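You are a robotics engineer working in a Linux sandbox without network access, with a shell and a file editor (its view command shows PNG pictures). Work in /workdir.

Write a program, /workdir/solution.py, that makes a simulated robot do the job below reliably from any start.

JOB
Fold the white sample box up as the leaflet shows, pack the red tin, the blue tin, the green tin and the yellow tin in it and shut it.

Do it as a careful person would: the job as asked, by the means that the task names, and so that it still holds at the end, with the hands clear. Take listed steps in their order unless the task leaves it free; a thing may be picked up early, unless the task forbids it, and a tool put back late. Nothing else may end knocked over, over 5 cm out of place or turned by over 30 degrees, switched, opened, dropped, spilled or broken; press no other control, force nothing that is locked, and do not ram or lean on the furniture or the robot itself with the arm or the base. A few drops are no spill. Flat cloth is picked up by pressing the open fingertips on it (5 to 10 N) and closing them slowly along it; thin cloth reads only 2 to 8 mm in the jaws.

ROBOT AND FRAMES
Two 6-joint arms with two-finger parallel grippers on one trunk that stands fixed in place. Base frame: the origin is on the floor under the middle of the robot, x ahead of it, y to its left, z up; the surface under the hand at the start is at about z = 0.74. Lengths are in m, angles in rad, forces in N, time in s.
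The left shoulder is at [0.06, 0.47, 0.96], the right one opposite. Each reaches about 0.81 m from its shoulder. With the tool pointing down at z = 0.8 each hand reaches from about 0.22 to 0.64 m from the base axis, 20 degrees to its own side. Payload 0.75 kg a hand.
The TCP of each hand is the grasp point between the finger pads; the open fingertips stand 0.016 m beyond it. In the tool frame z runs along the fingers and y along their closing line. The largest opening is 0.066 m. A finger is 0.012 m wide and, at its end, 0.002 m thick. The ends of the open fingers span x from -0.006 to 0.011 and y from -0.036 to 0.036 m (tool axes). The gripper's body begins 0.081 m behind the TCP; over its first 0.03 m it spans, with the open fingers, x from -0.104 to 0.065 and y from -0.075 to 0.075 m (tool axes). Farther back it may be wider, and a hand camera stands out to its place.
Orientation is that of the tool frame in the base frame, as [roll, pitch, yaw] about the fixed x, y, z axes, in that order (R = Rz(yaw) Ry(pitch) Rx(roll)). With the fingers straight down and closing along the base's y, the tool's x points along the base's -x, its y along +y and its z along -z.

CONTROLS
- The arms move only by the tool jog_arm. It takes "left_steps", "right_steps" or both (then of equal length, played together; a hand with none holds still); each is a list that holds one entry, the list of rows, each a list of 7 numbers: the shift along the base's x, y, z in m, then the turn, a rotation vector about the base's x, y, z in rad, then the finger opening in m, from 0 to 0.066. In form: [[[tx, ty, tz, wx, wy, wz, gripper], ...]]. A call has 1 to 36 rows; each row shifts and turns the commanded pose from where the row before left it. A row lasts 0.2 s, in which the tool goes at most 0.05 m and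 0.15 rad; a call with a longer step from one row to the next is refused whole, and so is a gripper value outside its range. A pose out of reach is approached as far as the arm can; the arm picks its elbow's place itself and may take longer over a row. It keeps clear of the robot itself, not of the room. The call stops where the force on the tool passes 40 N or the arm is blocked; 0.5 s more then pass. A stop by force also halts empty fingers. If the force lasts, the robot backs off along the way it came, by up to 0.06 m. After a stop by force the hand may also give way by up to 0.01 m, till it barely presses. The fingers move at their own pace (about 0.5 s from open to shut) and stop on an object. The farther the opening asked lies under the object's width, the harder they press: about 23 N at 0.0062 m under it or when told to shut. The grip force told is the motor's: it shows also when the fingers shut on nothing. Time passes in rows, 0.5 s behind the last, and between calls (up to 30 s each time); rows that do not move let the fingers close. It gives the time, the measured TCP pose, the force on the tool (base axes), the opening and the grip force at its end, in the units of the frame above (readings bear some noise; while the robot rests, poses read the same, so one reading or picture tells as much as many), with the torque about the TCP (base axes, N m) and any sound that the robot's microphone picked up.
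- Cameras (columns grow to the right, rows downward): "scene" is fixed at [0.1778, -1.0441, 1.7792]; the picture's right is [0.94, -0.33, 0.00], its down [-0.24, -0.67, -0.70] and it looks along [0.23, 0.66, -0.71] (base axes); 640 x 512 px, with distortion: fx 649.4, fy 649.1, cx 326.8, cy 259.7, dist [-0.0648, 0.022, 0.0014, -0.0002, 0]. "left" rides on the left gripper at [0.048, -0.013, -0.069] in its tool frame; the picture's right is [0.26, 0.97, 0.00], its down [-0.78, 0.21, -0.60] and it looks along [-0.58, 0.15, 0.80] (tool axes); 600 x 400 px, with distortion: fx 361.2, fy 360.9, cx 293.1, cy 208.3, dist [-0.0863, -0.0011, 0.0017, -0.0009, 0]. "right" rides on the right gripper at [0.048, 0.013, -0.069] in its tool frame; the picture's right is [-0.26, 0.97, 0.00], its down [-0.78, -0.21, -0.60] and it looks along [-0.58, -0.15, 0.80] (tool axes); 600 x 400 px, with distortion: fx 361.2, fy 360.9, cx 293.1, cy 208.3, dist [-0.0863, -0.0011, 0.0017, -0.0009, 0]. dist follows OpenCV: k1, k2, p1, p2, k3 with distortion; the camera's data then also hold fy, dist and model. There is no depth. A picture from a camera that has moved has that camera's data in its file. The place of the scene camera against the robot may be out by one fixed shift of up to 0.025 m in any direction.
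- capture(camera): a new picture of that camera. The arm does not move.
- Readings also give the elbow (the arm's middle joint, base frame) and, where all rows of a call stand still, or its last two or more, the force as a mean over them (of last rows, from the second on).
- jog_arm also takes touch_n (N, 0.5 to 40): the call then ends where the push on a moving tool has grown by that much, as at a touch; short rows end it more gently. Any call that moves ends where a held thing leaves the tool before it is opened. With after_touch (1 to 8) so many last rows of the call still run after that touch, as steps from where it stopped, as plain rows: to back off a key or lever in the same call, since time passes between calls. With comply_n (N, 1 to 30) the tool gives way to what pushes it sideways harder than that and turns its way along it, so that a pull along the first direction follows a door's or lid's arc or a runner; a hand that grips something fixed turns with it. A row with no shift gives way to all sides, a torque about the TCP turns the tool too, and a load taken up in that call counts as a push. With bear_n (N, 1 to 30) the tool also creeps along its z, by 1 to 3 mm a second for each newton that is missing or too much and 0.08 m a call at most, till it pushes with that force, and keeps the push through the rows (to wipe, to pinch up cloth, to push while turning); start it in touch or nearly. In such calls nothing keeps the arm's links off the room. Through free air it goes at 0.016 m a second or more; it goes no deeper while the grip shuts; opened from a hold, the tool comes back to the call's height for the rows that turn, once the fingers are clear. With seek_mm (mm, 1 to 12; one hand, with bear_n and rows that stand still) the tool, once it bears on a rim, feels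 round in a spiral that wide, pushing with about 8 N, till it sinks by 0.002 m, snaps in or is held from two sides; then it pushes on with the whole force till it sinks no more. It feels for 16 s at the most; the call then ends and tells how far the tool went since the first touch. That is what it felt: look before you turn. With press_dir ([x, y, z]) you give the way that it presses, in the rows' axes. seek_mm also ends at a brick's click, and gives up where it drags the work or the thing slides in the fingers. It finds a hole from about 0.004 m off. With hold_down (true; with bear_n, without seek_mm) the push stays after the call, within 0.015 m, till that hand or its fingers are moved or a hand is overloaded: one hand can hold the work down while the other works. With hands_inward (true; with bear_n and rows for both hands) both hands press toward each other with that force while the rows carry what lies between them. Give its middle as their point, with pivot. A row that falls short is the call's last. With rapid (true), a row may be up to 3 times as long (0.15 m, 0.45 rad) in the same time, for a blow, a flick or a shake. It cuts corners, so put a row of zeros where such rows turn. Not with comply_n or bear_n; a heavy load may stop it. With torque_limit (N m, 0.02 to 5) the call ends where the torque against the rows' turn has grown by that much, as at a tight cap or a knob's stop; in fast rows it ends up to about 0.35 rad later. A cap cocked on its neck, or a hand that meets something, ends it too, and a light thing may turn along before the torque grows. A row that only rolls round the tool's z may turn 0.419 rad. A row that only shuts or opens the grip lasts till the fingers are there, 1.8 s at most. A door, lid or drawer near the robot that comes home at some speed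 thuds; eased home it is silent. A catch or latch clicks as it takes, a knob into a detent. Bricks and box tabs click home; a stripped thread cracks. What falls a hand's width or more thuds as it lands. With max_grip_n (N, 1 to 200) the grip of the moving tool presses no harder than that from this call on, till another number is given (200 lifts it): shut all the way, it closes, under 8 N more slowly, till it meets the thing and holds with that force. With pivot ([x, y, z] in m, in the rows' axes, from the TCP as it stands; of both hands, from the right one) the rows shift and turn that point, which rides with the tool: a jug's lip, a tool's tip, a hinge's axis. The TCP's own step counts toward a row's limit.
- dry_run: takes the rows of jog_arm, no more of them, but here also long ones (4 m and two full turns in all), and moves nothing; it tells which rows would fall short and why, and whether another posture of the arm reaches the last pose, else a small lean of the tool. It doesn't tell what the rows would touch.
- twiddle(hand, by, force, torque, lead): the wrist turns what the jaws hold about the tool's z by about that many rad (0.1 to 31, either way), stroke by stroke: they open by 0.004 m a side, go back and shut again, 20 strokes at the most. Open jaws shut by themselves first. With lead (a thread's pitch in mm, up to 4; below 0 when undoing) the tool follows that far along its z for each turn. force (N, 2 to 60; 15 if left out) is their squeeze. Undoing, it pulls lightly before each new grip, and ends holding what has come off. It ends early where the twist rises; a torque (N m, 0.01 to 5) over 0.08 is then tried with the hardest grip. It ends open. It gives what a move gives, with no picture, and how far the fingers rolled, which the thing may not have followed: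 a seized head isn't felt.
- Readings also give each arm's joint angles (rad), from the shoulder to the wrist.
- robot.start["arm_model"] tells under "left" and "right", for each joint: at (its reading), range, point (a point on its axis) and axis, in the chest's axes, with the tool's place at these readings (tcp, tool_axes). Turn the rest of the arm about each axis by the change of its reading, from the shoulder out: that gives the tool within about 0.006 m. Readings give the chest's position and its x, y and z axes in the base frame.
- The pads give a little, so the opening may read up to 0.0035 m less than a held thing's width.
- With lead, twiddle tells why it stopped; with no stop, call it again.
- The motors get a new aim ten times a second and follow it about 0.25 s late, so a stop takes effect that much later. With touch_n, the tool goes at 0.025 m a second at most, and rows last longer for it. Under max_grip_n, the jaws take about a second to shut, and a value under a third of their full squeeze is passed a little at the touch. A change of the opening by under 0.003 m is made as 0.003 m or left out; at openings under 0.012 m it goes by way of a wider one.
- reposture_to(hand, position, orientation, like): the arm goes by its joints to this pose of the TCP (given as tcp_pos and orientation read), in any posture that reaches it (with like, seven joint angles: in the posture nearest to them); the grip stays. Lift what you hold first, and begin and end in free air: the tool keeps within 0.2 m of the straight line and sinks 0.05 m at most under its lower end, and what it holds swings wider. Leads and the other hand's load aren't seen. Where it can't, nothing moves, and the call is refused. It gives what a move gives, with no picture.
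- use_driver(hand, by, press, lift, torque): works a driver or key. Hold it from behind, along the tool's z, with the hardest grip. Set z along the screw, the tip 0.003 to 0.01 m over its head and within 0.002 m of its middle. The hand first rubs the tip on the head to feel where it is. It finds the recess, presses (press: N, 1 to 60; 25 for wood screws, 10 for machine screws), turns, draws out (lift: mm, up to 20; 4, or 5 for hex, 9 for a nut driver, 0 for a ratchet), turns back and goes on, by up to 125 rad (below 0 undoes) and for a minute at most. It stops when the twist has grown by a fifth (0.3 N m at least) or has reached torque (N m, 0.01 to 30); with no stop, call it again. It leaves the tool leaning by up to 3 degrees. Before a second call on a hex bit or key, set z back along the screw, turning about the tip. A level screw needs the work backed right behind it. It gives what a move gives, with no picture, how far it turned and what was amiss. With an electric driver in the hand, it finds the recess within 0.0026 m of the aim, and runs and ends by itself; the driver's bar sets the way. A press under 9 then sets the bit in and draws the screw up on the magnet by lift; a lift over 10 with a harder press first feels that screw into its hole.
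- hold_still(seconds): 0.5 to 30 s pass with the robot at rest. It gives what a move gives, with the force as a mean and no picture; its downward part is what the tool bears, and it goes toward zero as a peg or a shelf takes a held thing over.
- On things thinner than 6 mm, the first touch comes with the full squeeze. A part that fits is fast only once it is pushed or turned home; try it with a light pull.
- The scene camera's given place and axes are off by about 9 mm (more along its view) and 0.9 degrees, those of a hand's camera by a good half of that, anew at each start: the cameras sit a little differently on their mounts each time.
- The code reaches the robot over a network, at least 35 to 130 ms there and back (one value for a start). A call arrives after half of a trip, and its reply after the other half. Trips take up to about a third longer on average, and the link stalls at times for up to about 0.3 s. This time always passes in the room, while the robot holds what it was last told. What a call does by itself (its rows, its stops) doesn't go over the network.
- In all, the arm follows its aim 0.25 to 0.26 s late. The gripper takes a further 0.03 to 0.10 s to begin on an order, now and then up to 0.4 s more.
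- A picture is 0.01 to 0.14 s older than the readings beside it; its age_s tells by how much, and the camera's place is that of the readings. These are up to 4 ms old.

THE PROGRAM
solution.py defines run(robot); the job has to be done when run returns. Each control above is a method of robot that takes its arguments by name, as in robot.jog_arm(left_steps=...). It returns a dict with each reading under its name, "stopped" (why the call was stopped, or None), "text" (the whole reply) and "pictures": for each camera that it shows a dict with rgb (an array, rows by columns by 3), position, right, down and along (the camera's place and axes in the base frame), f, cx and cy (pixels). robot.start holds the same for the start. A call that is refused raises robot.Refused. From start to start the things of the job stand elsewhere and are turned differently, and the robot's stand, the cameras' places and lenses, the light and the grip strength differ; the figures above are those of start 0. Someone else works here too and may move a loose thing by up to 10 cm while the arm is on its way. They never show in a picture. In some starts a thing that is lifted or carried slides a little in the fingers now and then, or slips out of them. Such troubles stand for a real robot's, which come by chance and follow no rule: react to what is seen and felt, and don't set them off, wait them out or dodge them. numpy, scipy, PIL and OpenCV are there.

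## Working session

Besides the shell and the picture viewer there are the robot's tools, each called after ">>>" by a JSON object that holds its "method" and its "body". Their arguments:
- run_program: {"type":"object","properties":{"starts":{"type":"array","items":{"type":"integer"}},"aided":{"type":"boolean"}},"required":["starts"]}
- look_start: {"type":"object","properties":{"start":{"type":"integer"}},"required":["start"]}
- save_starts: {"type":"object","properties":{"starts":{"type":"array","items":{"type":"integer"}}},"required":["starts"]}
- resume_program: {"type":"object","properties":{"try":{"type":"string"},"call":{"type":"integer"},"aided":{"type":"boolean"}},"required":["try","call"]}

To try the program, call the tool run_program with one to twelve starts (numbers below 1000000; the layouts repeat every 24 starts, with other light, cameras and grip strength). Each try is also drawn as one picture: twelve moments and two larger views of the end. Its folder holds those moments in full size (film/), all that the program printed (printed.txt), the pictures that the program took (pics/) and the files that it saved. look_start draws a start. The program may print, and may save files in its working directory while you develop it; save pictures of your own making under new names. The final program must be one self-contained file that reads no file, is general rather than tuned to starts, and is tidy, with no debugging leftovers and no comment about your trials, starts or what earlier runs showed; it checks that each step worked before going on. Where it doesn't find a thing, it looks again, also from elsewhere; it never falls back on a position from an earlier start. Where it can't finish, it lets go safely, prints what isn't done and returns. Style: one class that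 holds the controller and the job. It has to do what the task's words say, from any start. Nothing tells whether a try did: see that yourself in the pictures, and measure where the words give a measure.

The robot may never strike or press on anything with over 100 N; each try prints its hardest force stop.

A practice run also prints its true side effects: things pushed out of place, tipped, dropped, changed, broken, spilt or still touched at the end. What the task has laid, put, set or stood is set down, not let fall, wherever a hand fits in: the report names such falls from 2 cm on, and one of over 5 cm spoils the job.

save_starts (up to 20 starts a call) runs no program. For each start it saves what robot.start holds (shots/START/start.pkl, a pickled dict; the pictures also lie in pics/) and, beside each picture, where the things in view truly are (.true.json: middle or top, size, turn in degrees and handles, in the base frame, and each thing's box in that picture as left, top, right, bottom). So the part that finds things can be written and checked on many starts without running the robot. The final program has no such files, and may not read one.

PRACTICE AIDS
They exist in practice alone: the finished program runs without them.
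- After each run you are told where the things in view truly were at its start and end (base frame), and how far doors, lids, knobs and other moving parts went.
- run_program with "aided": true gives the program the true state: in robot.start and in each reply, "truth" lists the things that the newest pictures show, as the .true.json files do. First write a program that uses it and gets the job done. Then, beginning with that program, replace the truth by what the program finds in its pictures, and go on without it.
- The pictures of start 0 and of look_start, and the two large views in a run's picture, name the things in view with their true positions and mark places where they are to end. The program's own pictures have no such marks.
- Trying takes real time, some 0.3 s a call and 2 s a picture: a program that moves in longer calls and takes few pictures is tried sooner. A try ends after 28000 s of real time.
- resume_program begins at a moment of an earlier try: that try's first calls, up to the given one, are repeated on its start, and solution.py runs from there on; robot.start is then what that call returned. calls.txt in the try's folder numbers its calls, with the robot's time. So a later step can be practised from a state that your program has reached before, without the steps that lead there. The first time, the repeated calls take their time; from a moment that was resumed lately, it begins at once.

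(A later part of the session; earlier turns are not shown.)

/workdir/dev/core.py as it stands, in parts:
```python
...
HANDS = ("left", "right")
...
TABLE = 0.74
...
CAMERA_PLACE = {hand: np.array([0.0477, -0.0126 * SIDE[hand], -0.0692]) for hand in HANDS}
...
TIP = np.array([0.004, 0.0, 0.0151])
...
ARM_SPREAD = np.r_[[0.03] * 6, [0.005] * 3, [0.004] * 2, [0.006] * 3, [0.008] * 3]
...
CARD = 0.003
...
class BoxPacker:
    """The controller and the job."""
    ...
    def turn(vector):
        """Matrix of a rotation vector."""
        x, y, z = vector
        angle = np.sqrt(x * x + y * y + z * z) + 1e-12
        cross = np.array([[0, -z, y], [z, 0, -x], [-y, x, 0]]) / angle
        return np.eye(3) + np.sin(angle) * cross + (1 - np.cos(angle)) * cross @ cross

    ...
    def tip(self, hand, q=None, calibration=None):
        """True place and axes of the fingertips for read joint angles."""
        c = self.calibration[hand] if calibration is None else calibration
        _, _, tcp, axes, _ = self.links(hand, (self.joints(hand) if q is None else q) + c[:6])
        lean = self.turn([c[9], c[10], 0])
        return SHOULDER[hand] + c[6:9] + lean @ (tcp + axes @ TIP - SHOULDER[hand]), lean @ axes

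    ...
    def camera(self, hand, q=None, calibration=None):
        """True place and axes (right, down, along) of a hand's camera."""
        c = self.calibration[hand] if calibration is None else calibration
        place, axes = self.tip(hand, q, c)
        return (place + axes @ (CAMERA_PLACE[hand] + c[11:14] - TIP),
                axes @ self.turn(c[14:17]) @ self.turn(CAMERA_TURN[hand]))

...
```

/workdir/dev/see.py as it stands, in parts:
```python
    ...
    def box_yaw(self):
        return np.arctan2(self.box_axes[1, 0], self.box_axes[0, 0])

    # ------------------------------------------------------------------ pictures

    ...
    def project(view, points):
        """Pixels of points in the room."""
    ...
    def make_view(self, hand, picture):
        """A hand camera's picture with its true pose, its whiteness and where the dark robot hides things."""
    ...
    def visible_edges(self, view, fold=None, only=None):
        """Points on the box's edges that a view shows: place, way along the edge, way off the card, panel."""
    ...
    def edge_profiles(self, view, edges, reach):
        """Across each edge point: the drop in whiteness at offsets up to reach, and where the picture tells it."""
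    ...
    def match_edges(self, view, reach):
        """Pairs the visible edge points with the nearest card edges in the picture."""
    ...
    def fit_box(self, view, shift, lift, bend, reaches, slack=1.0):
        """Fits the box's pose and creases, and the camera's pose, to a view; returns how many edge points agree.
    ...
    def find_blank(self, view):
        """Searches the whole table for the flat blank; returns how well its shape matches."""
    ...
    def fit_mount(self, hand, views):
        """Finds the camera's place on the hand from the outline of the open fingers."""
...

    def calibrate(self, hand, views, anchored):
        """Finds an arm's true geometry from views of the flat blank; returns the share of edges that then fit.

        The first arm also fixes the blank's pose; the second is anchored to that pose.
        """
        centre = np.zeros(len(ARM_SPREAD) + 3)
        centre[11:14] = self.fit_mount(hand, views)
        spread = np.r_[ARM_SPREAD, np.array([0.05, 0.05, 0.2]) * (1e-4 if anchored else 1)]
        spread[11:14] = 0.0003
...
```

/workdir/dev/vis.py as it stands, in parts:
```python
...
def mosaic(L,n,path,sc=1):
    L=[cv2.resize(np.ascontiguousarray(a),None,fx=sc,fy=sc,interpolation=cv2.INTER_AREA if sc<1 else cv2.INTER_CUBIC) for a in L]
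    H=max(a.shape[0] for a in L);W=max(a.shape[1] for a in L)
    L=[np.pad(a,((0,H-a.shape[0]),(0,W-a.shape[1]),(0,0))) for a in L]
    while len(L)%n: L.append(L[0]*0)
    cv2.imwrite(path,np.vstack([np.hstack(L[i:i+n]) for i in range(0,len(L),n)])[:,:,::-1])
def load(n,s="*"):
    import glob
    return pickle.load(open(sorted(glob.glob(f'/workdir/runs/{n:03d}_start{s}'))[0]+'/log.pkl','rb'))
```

View /workdir/start0/pics/000_scene.png

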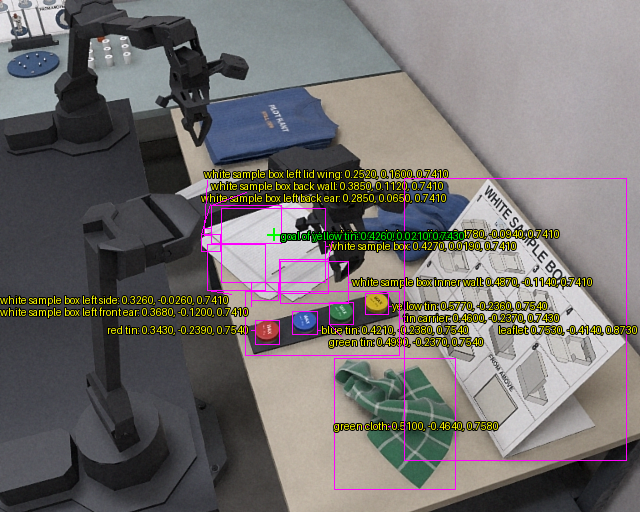

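View /workdir/start0/pics/000_left.png

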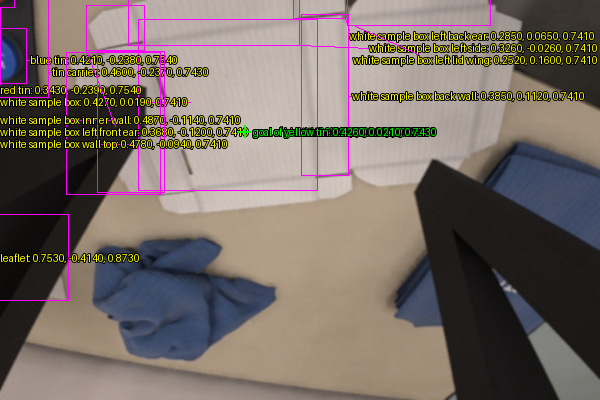

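```bash
cd /workdir/dev; python3 - <<'EOF'
s=open('see.py').read()
i=s.index('    def calibrate(self, hand, views, anchored):')
s=s[:i]+'''    def sight_blank(self, view):
        """Finds the flat blank in a view alone; keeps its edge points, in the blank's axes, with the view."""
        if self.find_blank(view) < 0.1:
            return False
        agreeing = self.fit_box(view, 0.05, 0.02, 0, (20, 14, 9, 6, 4, 3, 2), slack=0)
        points, _, found, across = self.match_edges(view, 2)
        view["marks"] = (points - self.box_place) @ self.box_axes, found, across
        return agreeing > 80 and agreeing > 0.6 * self.edges_in_sight(view)

    def edges_in_sight(self, view):
        return int(self.edge_profiles(view, self.visible_edges(view), 0)[4].sum())

    def calibrate(self, views):
        """Finds both arms' true geometry and the blank's pose; returns each view's share of edge points that fit."""
        size = len(ARM_SPREAD)
        centre = np.zeros((2, size))
        centre[:, 11:14] = [self.fit_mount(hand, [view for view in views if view["hand"] == hand]) for hand in HANDS]
        spread = ARM_SPREAD.copy()
        spread[11:14] = 0.0003
        levers = np.array([TIP - CAMERA_PLACE[hand] for hand in HANDS])

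        def misses(values):
            arms, (x, y, yaw) = values[3:3 + 2 * size].reshape(2, size), values[:3]
            plays = values[3 + 2 * size:].reshape(-1, 6)
            prior = arms - centre
            prior[:, 11:14] += np.cross(arms[:, 14:17], levers)
            parts = []
            for view, play in zip(views, plays):
                points, found, across = view["marks"]
                pose = self.camera(view["hand"], view["q"] + play, arms[HANDS.index(view["hand"])])
                pixels = self.project(dict(view, pose=pose), points @ self.turn(Z * yaw).T + [x, y, TABLE + CARD / 2])
                parts.append(((pixels - found) * across).sum(1) / 1.5)
            return parts + [(prior / spread).ravel(), (plays / np.repeat([0.001, 0.003], 3)).ravel()]

        guess = np.r_[self.box_place[:2], self.box_yaw(), centre.ravel(), np.zeros(6 * len(views))]
        values = least_squares(lambda v: np.concatenate(misses(v)), guess, x_scale=0.01, max_nfev=10, ftol=1e-4).x
        self.calibration = dict(zip(HANDS, values[3:3 + 2 * size].reshape(2, size)))
        self.box_place = np.array([*values[:2], TABLE + CARD / 2])
        self.box_axes = self.turn(Z * values[2])
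        return [np.mean(np.abs(part) < 0.7) for part in misses(values)[:len(views)]]
'''
open('see.py','w').write(s)
EOF
cat > t1.py <<'EOF'
import time
exec(open('core.py').read()+open('see.py').read())
from vis import load,pickle
np.set_printoptions(suppress=True,linewidth=200,precision=4)
class R: pass
for st in(7,17):
    L=load(6,st); r=R(); r.start=L[0][2]; s=BoxPacker(r)
    V={}
    for h in HANDS:
        V[h]=[]; out=[]
        for i,(n,k,x) in enumerate(L[:110]):
            if n=='capture' and k['camera']==h:
                s.reading=L[i-1][2]; v=s.make_view(h,x['pictures'][h]); ok=s.sight_blank(v)
                out.append((int(ok),len(v.get('marks',[[]])[0]),s.edges_in_sight(v)))
                v['box']=s.box_place,s.box_axes
                if ok: V[h].append(v)
        print(h,out)
    for k in range(3):
        t=time.time(); f=s.calibrate(V['left'][k*6:k*6+6]+V['right'][k*6:k*6+6])
        print(np.round(f,2),s.box_place,np.degrees(s.box_yaw()),round(time.time()-t,1))
        for h in HANDS:
            E=[]
            for v in V[h]:
                cp,cR=s.camera(h,v['q']); tp=s.tip(h,v['q'])[0]
                w=v['pose'][0]+v['pose'][1]@cR.T@(tp-cp)
                E.append(s.box_place+s.box_axes@v['box'][1].T@(w-v['box'][0])-tp)
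            print('  ',h,np.round(np.degrees(s.calibration[h][:6]),1),np.round(s.calibration[h][6:]*1000,1),'tip err',np.round(np.median(E,0)*1000,1),np.round(1480*np.median(np.abs(E),0),1))
EOF
python3 t1.py
```

```text
left [(0, 331, 1653), (0, 271, 1456), (0, 280, 1398), (0, 0, 149), (0, 145, 724), (0, 140, 704), (0, 314, 1570), (0, 158, 804), (0, 208, 1050), (0, 0, 317), (0, 201, 1012), (0, 202, 1044), (0, 300, 1500), (0, 191, 961), (0, 137, 687), (0, 264, 1324), (0, 105, 895), (0, 276, 1379), (0, 168, 888), (0, 137, 891), (0, 255, 1278), (0, 336, 1749), (0, 314, 1567), (0, 176, 894), (0, 199, 997), (0, 194, 1033)]
right [(0, 0, 170), (0, 0, 1), (0, 109, 552), (0, 115, 576), (0, 245, 1252), (0, 83, 463), (0, 0, 106), (0, 188, 978), (0, 274, 1508), (0, 332, 1699), (0, 322, 1673), (0, 240, 1312), (0, 250, 1349), (0, 282, 1451), (0, 323, 1697), (0, 371, 1869), (0, 179, 941), (0, 128, 721), (0, 223, 1225), (0, 70, 1208), (0, 275, 1476), (0, 123, 650), (0, 193, 974), (0, 185, 1009), (0, 212, 1184), (0, 314, 1616)]Traceback (most recent call last):
  File "/workdir/dev/t1.py", line 19, in <module>
    t=time.time(); f=s.calibrate(V['left'][k*6:k*6+6]+V['right'][k*6:k*6+6])
                     ~~~~~~~~~~~^^^^^^^^^^^^^^^^^^^^^^^^^^^^^^^^^^^^^^^^^^^^
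  File "<string>", line 517, in calibrate
  File "<string>", line 469, in fit_mount
    return _wrapreduction(a, np.maximum, 'max', axis, None, out,
                          keepdims=keepdims, initial=initial, where=where)
    return ufunc.reduce(obj, axis, dtype, out, **passkwargs)
           ~~~~~~~~~~~~^^^^^^^^^^^^^^^^^^^^^^^^^^^^^^^^^^^^^
ValueError: zero-size array to reduction operation maximum which has no identity
```

```bash
cd /workdir/dev; sed -i 's/self.visible_edges(view), 0)\[4\].sum())/self.visible_edges(view), 0)[4].all(1).sum())/' see.py; python3 t1.py
```

```text
left [(1, 331, 328), (1, 271, 290), (1, 280, 277), (0, 0, 26), (1, 145, 144), (1, 140, 139), (1, 314, 312), (1, 158, 157), (1, 208, 206), (0, 0, 57), (1, 201, 201), (1, 202, 203), (1, 300, 298), (1, 191, 187), (1, 137, 137), (1, 264, 262), (0, 105, 178), (1, 276, 275), (1, 168, 176), (1, 137, 177), (1, 255, 254), (1, 336, 348), (1, 314, 312), (1, 176, 177), (1, 199, 196), (1, 194, 202)]
right [(0, 0, 31), (0, 0, 0), (1, 109, 108), (1, 115, 115), (1, 245, 248), (0, 83, 91), (0, 0, 17), (1, 188, 194), (1, 274, 296), (1, 332, 338), (1, 322, 331), (1, 240, 260), (1, 250, 267), (1, 282, 288), (1, 323, 336), (1, 371, 373), (1, 179, 186), (1, 128, 143), (1, 223, 242), (0, 70, 237), (1, 275, 294), (1, 123, 128), (1, 193, 193), (1, 185, 200), (1, 212, 235), (1, 314, 318)]
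[0.97 0.99 1.   0.97 0.97 0.96 0.96 0.91 0.98 0.95 0.98 0.95] [0.4348 0.0695 0.7415] 0.9075574765833663 3.7
   left [-1.4 -0.2  0.1  2.7 -2.1 -2.5] [-1.4 -2.3 -2.3  2.  -2.1  4.7 -0.9 -3.  -2.  -7.7 -4.2] tip err [-0.3 -0.2 -0.3] [0.9 1.6 0.8]
   right [-1.3 -0.2  0.7  2.   1.1 -2.7] [ 1.4  2.3  2.1 -0.6 -0.4 -1.8 -1.5  4.3 -4.5 -0.3 -3.1] tip err [-0.2 -0.1  0.1] [0.6 0.6 0.8]
[0.91 0.97 0.98 0.95 0.99 0.96 0.96 0.97 0.93 0.95 0.98 0.91] [0.4346 0.0679 0.7415] 0.8045448437539232 3.0
   left [-1.6  0.2 -0.1  2.7 -2.1 -2.5] [-1.5 -1.1 -1.2 -1.7 -2.   3.9 -0.9 -3.5 -2.1 -2.  -3.9] tip err [ 0.2 -0.6 -0.6] [0.8 1.6 1.2]
   right [-1.4 -0.2  0.8  2.1  1.1 -2.6] [ 1.5  1.1  1.7 -2.  -2.1 -1.4 -1.2  4.5 -2.  -2.7 -3.3] tip err [-0.3  0.1  0.7] [0.8 0.8 1.3]
[0.83 0.92 0.81 0.97 0.65 0.94 0.97 0.91 0.98 0.96 0.96 0.99] [0.4319 0.0708 0.7415] 1.435306073700497 2.1
   left [-1.7  0.2  0.1  2.3 -2.  -3.5] [-1.3  0.5 -2.8  4.4 -9.9  3.1 -1.8 -3.2 -9.9 -5.8 -2.1] tip err [-2.4  1.   1.3] [3.8 1.7 2.1]
   right [-0.9  0.1  0.1  1.9  1.3 -2.6] [ 1.3 -0.5  1.4 -1.6 -1.6 -1.8 -1.3  4.3 -3.4 -0.7 -3.1] tip err [0.2 0.4 0.3] [1.1 0.7 0.8]
left [(1, 265, 260), (1, 371, 399), (1, 321, 318), (1, 283, 283), (0, 71, 145), (1, 325, 324), (1, 264, 262), (1, 226, 241), (1, 243, 241), (1, 231, 233), (1, 214, 211), (1, 254, 245), (1, 203, 205), (1, 290, 294), (1, 381, 380), (1, 356, 352), (1, 269, 276), (1, 186, 186), (1, 261, 268), (1, 169, 170), (1, 314, 311), (1, 254, 254), (1, 159, 157), (1, 260, 270), (1, 332, 323), (0, 55, 311)]
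right [(1, 290, 293), (1, 359, 366), (1, 413, 412), (1, 314, 320), (1, 352, 361), (1, 244, 258), (1, 204, 213), (1, 326, 347), (1, 181, 182), (1, 281, 291), (1, 270, 269), (1, 197, 196), (1, 222, 230), (1, 293, 302), (1, 233, 233), (1, 163, 173), (1, 269, 270), (1, 205, 213), (1, 240, 259), (1, 188, 201), (1, 271, 270), (1, 358, 356), (1, 315, 333), (0, 89, 288), (1, 365, 370), (1, 299, 300)]
[0.97 0.98 0.98 0.98 0.95 0.89 0.99 0.98 0.92 0.96 0.95 0.97] [0.431  0.0162 0.7415] -14.704514342305828 1.9
   left [-0.9 -0.9  0.2  2.2 -1.2 -1.7] [-0.5 -1.7 -7.7  2.8 -4.4 -8.3  0.3  1.   5.3  4.4 -1.9] tip err [ 0.4 -0.3  0.4] [1.  1.  1.5]
   right [-0.   0.4 -0.1  0.4 -1.2 -2.3] [ 0.5  1.7  2.8 -2.2 -2.7  8.9 -1.3 -8.8  1.4 -0.6 -3.2] tip err [0.4 0.1 0.7] [0.9 0.6 1.2]
[0.96 0.99 0.92 0.98 0.99 0.92 0.98 0.96 0.92 0.97 0.98 0.9 ] [0.4326 0.0154 0.7415] -14.849036960785298 2.5
   left [-0.9 -0.  -0.1  2.5 -1.4 -1.7] [-0.6 -3.3 -1.  -0.3  0.2 -7.3 -0.2  1.4 -0.1 -1.8 -2.2] tip err [ 0.5  0.5 -0.1] [1.1 0.9 1. ]
   right [-0.3 -0.2  0.4  0.4 -1.2 -2.3] [ 0.6  3.3  0.5 -1.7 -2.7  8.2 -1.1 -9.   2.5  3.8 -3.3] tip err [0.2 0.3 0.1] [0.9 1.  1.2]
[0.94 0.88 0.99 0.99 0.97 0.98 0.94 0.97 0.99 0.98 0.91 0.98] [0.4291 0.0178 0.7415] -14.597050112539582 2.1
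   left [-0.9 -1.9  0.6  2.1 -0.9 -1.6] [ -0.4  -1.3 -12.9   1.3  -0.7  -8.3   0.    1.2  -1.1   4.1  -1.3] tip err [ 0.  -0.6  0.4] [1.  1.2 1.5]
   right [ 0.1  0.6 -0.1  0.4 -1.5 -2.4] [ 0.4  1.3  6.1 -0.1  1.6  8.7 -1.  -8.8  4.9  1.  -3.3] tip err [-0.5  0.5 -0.2] [0.9 0.8 0.7]
```

```bash
cd /workdir/dev; python3 - <<'EOF'
from vis import *
L=load(6,7)
for i in (0,1,2,3,4,5): print(L[i][0],[k for k in L[i][2] if not k.startswith(('left_','right_'))], len(L[i][2].get('truth',[])))
for t in L[0][2]['truth']: print(t)
print(L[3][2]['text'][:1500])
EOF
head -8 ../runs/006_start7/calls.txt; cat e3.py
```

```text
start ['stopped', 'text', 'time_s', 'chest position', 'chest axes', 'truth', 'pictures', 'arm_model'] 16
reposture_to ['stopped', 'text', 'time_s', 'chest position', 'chest axes', 'truth', 'pictures'] 16
reposture_to ['stopped', 'text', 'time_s', 'chest position', 'chest axes', 'truth', 'pictures'] 16
capture ['stopped', 'text', 'taken', 'truth', 'pictures'] 16
jog_arm ['stopped', 'text', 'time_s', "right joints allow a turn about the tool's z of", 'chest position', 'chest axes', 'truth', 'pictures'] 16
capture ['stopped', 'text', 'taken', 'truth', 'pictures'] 16
{'name': 'white sample box', 'centre': [0.433, 0.072, 0.741], 'size': [0.183, 0.163, 0.003], 'yaw': 1.0, 'tilt': 0, 'foot_top_z': [0.74, 0.743]}
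{'name': 'red tin', 'centre': [0.402, -0.24, 0.754], 'size': [0.048, 0.048, 0.017], 'yaw': -100.0, 'tilt': 0, 'foot_top_z': [0.746, 0.763]}
{'name': 'white sample box inside', 'top': [0.433, 0.074, 0.743], 'size': [0.156, 0.126], 'yaw': 1.0}
{'name': 'blue tin', 'centre': [0.479, -0.237, 0.754], 'size': [0.048, 0.048, 0.017], 'yaw': -91.0, 'tilt': 0, 'foot_top_z': [0.746, 0.763]}
{'name': 'green tin', 'centre': [0.557, -0.234, 0.754], 'size': [0.048, 0.048, 0.017], 'yaw': -82.0, 'tilt': 0, 'foot_top_z': [0.746, 0.763]}
{'name': 'yellow tin', 'centre': [0.635, -0.231, 0.754], 'size': [0.048, 0.048, 0.017], 'yaw': -73.0, 'tilt': 0, 'foot_top_z': [0.746, 0.763]}
{'name': 'white sample box left side', 'centre': [0.321, 0.07, 0.741], 'moves': 'turns', 'axis': [-0.02, 1.0, 0.0], 'pivot': [0.341, 0.07, 0.741], 'now': 0.0, 'shut_open': [90.0, 0.0]}
{'name': 'tin carrier', 'centre': [0.518, -0.235, 0.743], 'size': [0.07, 0.31, 0.006], 'yaw': -88.0, 'tilt': 0, 'foot_top_z': [0.74, 0.746]}
{'name': 'green cloth', 'centre': [0.51, -0.414, 0.758], 'corners': [[0.501, -0.579, 0.741], [0.591, -0.515, 0.742], [0.6, -0.346, 0.741], [0.44, -0.322, 0.741]], 'top_z': 0.797, 'own_corners': [[0.488, -0.306, 0.741], [0.493, -0.423, 0.745], [0.501, -0.579, 0.741], [0.6, -0.346, 0.741]], 'lies_open': 0.38}
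{'name': 'white sample box left front ear', 'centre': [0.324, -0.032, 0.741], 'handles': [[0.333, -0.05, 0.741]], 'moves': 'turns', 'axis': [-1.0, -0.02, 0.0], 'pivot': [0.323, -0.008, 0.741], 'now': -0.0, 'shut_open': [90.0, 0.0]}
{'name': 'white sample box left back ear', 'centre': [0.32, 0.17, 0.741], 'handles': [[0.327, 0.187, 0.741]], 'moves': 'turns', 'axis': [1.0, 0.02, 0.0], 'pivot': [0.319, 0.148, 0.741], 'now': 0.0, 'shut_open': [90.0, 0.0]}
{'name': 'white sample box front wall', 'centre': [0.435, -0.029, 0.741], 'moves': 'turns', 'axis': [-1.0, -0.02, 0.0], 'pivot': [0.435, -0.009, 0.741], 'now': -0.0, 'shut_open': [90.0, 0.0]}
{'name': 'white sample box wall top', 'centre': [0.436, -0.052, 0.741], 'moves': 'turns', 'axis': [-1.0, -0.02, 0.0], 'pivot': [0.435, -0.048, 0.741], 'now': -0.0, 'shut_open': [90.0, 0.0]}
{'name': 'white sample box back wall', 'centre': [0.43, 0.174, 0.741], 'moves': 'turns', 'axis': [1.0, 0.02, 0.0], 'pivot': [0.431, 0.154, 0.741], 'now': -0.0, 'shut_open': [90.0, 0.0]}
{'name': 'white sample box inner wall', 'centre': [0.436, -0.074, 0.741], 'handles': [[0.436, -0.085, 0.741]], 'moves': 'turns', 'axis': [-1.0, -0.02, 0.0], 'pivot': [0.436, -0.055, 0.741], 'now': -0.0, 'shut_open': [90.0, 0.0]}
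{'name': 'white sample box right side', 'centre': [0.544, 0.075, 0.741], 'moves': 'turns', 'axis': [0.02, -1.0, 0.0], 'pivot': [0.524, 0.075, 0.741], 'now': 0.0, 'shut_open': [90.0, 0.0]}
taken
1 1.8 s reposture_to
2 2.9 s reposture_to
3 2.9 s capture
4 6.1 s jog_arm
5 6.2 s capture
6 7.7 s jog_arm
7 7.8 s capture
8 13.0 s jog_arm
def run(robot):
    d=Dev(robot)
    try:
        b=[t for t in robot.start['truth'] if t['name']=='white sample box'][0]; c=np.array(b['centre'])+Rz(rad(b['yaw']))@[0,0.04,0]
        rng=np.random.default_rng(int(c[0]*1e4))
        park={'left':([0.35,0.33,1.0],orient(-25)),'right':([0.35,-0.33,1.0],orient(25))}
        for h in SH: sync(d,h,*park[h])
        d.cap('scene')
        for h,sg in(('right',1),('left',-1)):
            k=0
            while k<26:
                p=np.r_[c[:2]+rng.uniform([-0.2,-0.2],[0.12,0.2]),rng.uniform(0.84,0.97)]
                az=deg(np.arctan2(*(p-SH[h])[[1,0]]))
                da=rng.uniform(-80,80)
                R=orient(az+da,rng.uniform(-10,45),da+rng.uniform(-140,140))
                cam=p+R@[0.048,0.013*sg,-0.069]; v=R@[-0.58,-0.15*sg,0.8]
                hit=cam+v*(0.74-cam[2])/v[2]
                q=ik(h,p,R)
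                if not ok(h,p,R) or q[1]>1.1 or v[2]>-0.6 or np.linalg.norm(hit-c)>0.06 or q[4]<0.4 or abs(q[5])>2.8 or (p-0.2*R[:,2])[0]<0.25: continue
                k+=1
                r=jgo(d,h,p,R); d.cap(h)
            jgo(d,h,*park[h])
        jgo(d,'left',[0.38,0.06,0.88],orient(-60,0,-150)); jgo(d,'right',[0.36,-0.10,0.92],orient(75,54,0))
        for roll in(-150,-105,-60,-15,30,75,120):
            jgo(d,'left',[0.38,0.06,0.88],orient(-60,0,roll)); d.cap('right')
        for g in(0.04,0.02,0.0):
            jgo(d,'left',[0.38,0.06,0.88],orient(-60,0,30),g,4); d.cap('right'); d.cap('left')
        for g in(0.04,0.02,0.0):
            jgo(d,'right',*d.cmd['right'],g,4); d.cap('right')
    finally: d.save()
```

View /workdir/runs/006_start7/film.png

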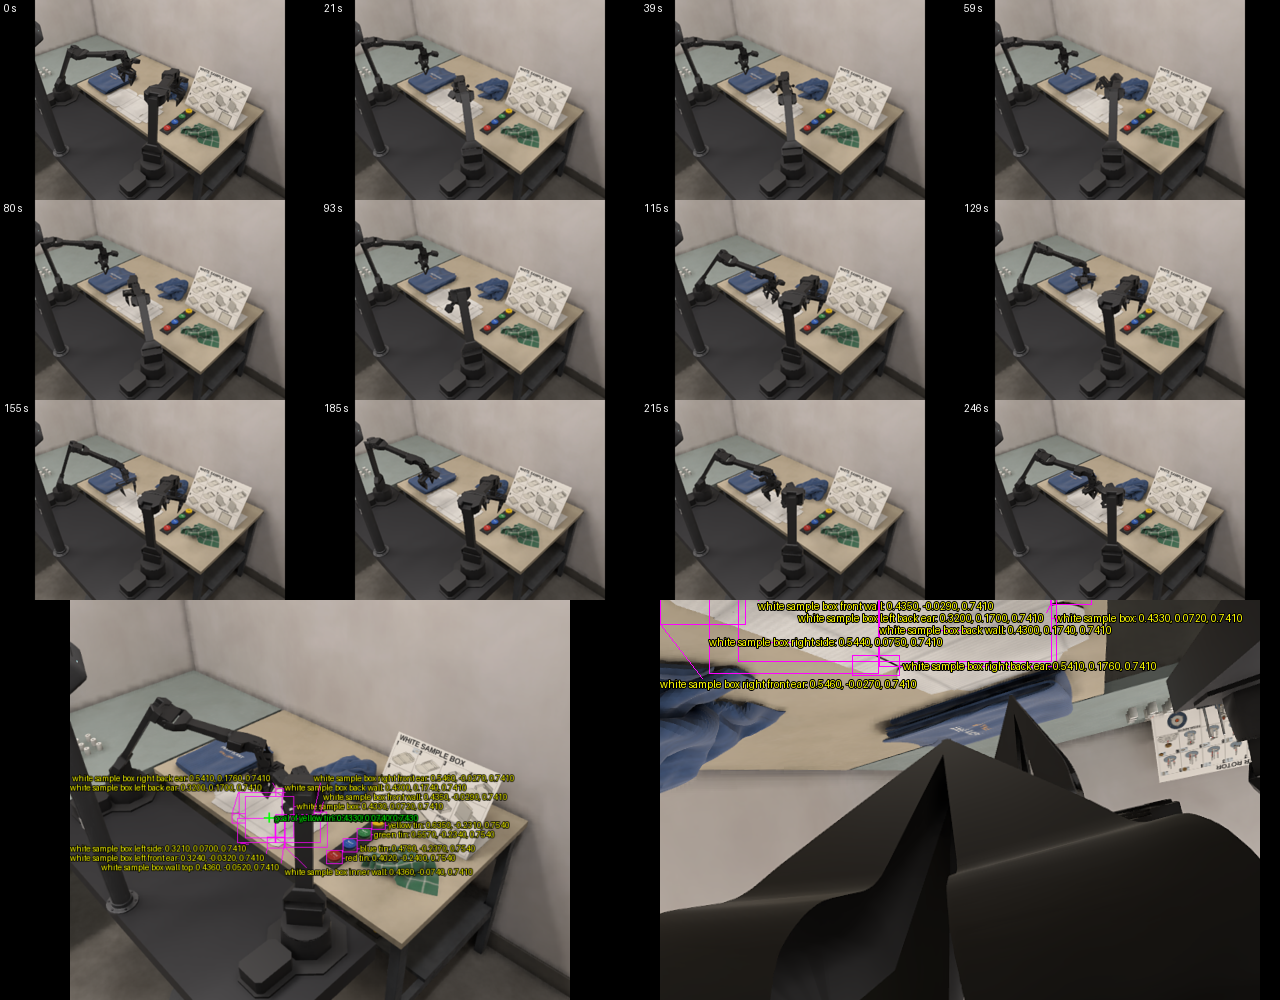

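```bash
cd /workdir/dev; sed -i 's/agreeing > 0.6 \* self.edges_in_sight/agreeing > 0.75 * self.edges_in_sight/' see.py; cat > t2.py <<'EOF'
exec(open('core.py').read()+open('see.py').read())
from vis import load,pickle,mosaic
import itertools
class R: pass
L=load(6,7); r=R(); r.start=L[0][2]; s=BoxPacker(r)
s.calibration['left']=np.r_[np.radians([-1.4,-0.2,0.1,2.7,-2.1,-2.5]),np.array([-1.4,-2.3,-2.3,2.,-2.1,4.7,-0.9,-3.,-2.,-7.7,-4.2])/1000]
s.calibration['right']=np.r_[np.radians([-1.3,-0.2,0.7,2.,1.1,-2.7]),np.array([1.4,2.3,2.1,-0.6,-0.4,-1.8,-1.5,4.3,-4.5,-0.3,-3.1])/1000]
B=[((-0.024,0.016),0.075,(0.096,0.125)),((-0.12,0.061),0.03,(0.096,0.16)),((-0.04,0.04),0.04,(0.125,0.25))]
ims=[]
for i,(n,k,x) in enumerate(L):
    if i>110 and n=='capture' and k['camera']=='right' and len(ims)<6:
        s.reading=[y for _,_,y in L[:i] if 'left_tcp_pos' in y][-1]
        v=s.make_view('right',x['pictures']['right']); im=np.uint8(255*(v['rgb']/255.)**0.5)
        p,A=s.tip('left')
        for (xs,y,bs),col in zip(B,((255,0,0),(0,255,0),(0,0,255))):
            C=list(itertools.product(xs,(-y,y),[-b for b in bs]))
            for a,b in itertools.combinations(C,2):
                if sum(u!=w for u,w in zip(a,b))==1:
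                    u=s.project(v,p+np.linspace(a,b,10)@A.T); cv2.polylines(im,[np.int32(u)],False,col)
        ims.append(im)
mosaic(ims,3,'../v/a.png')
EOF
python3 t2.py
```

```text
(no output)
```

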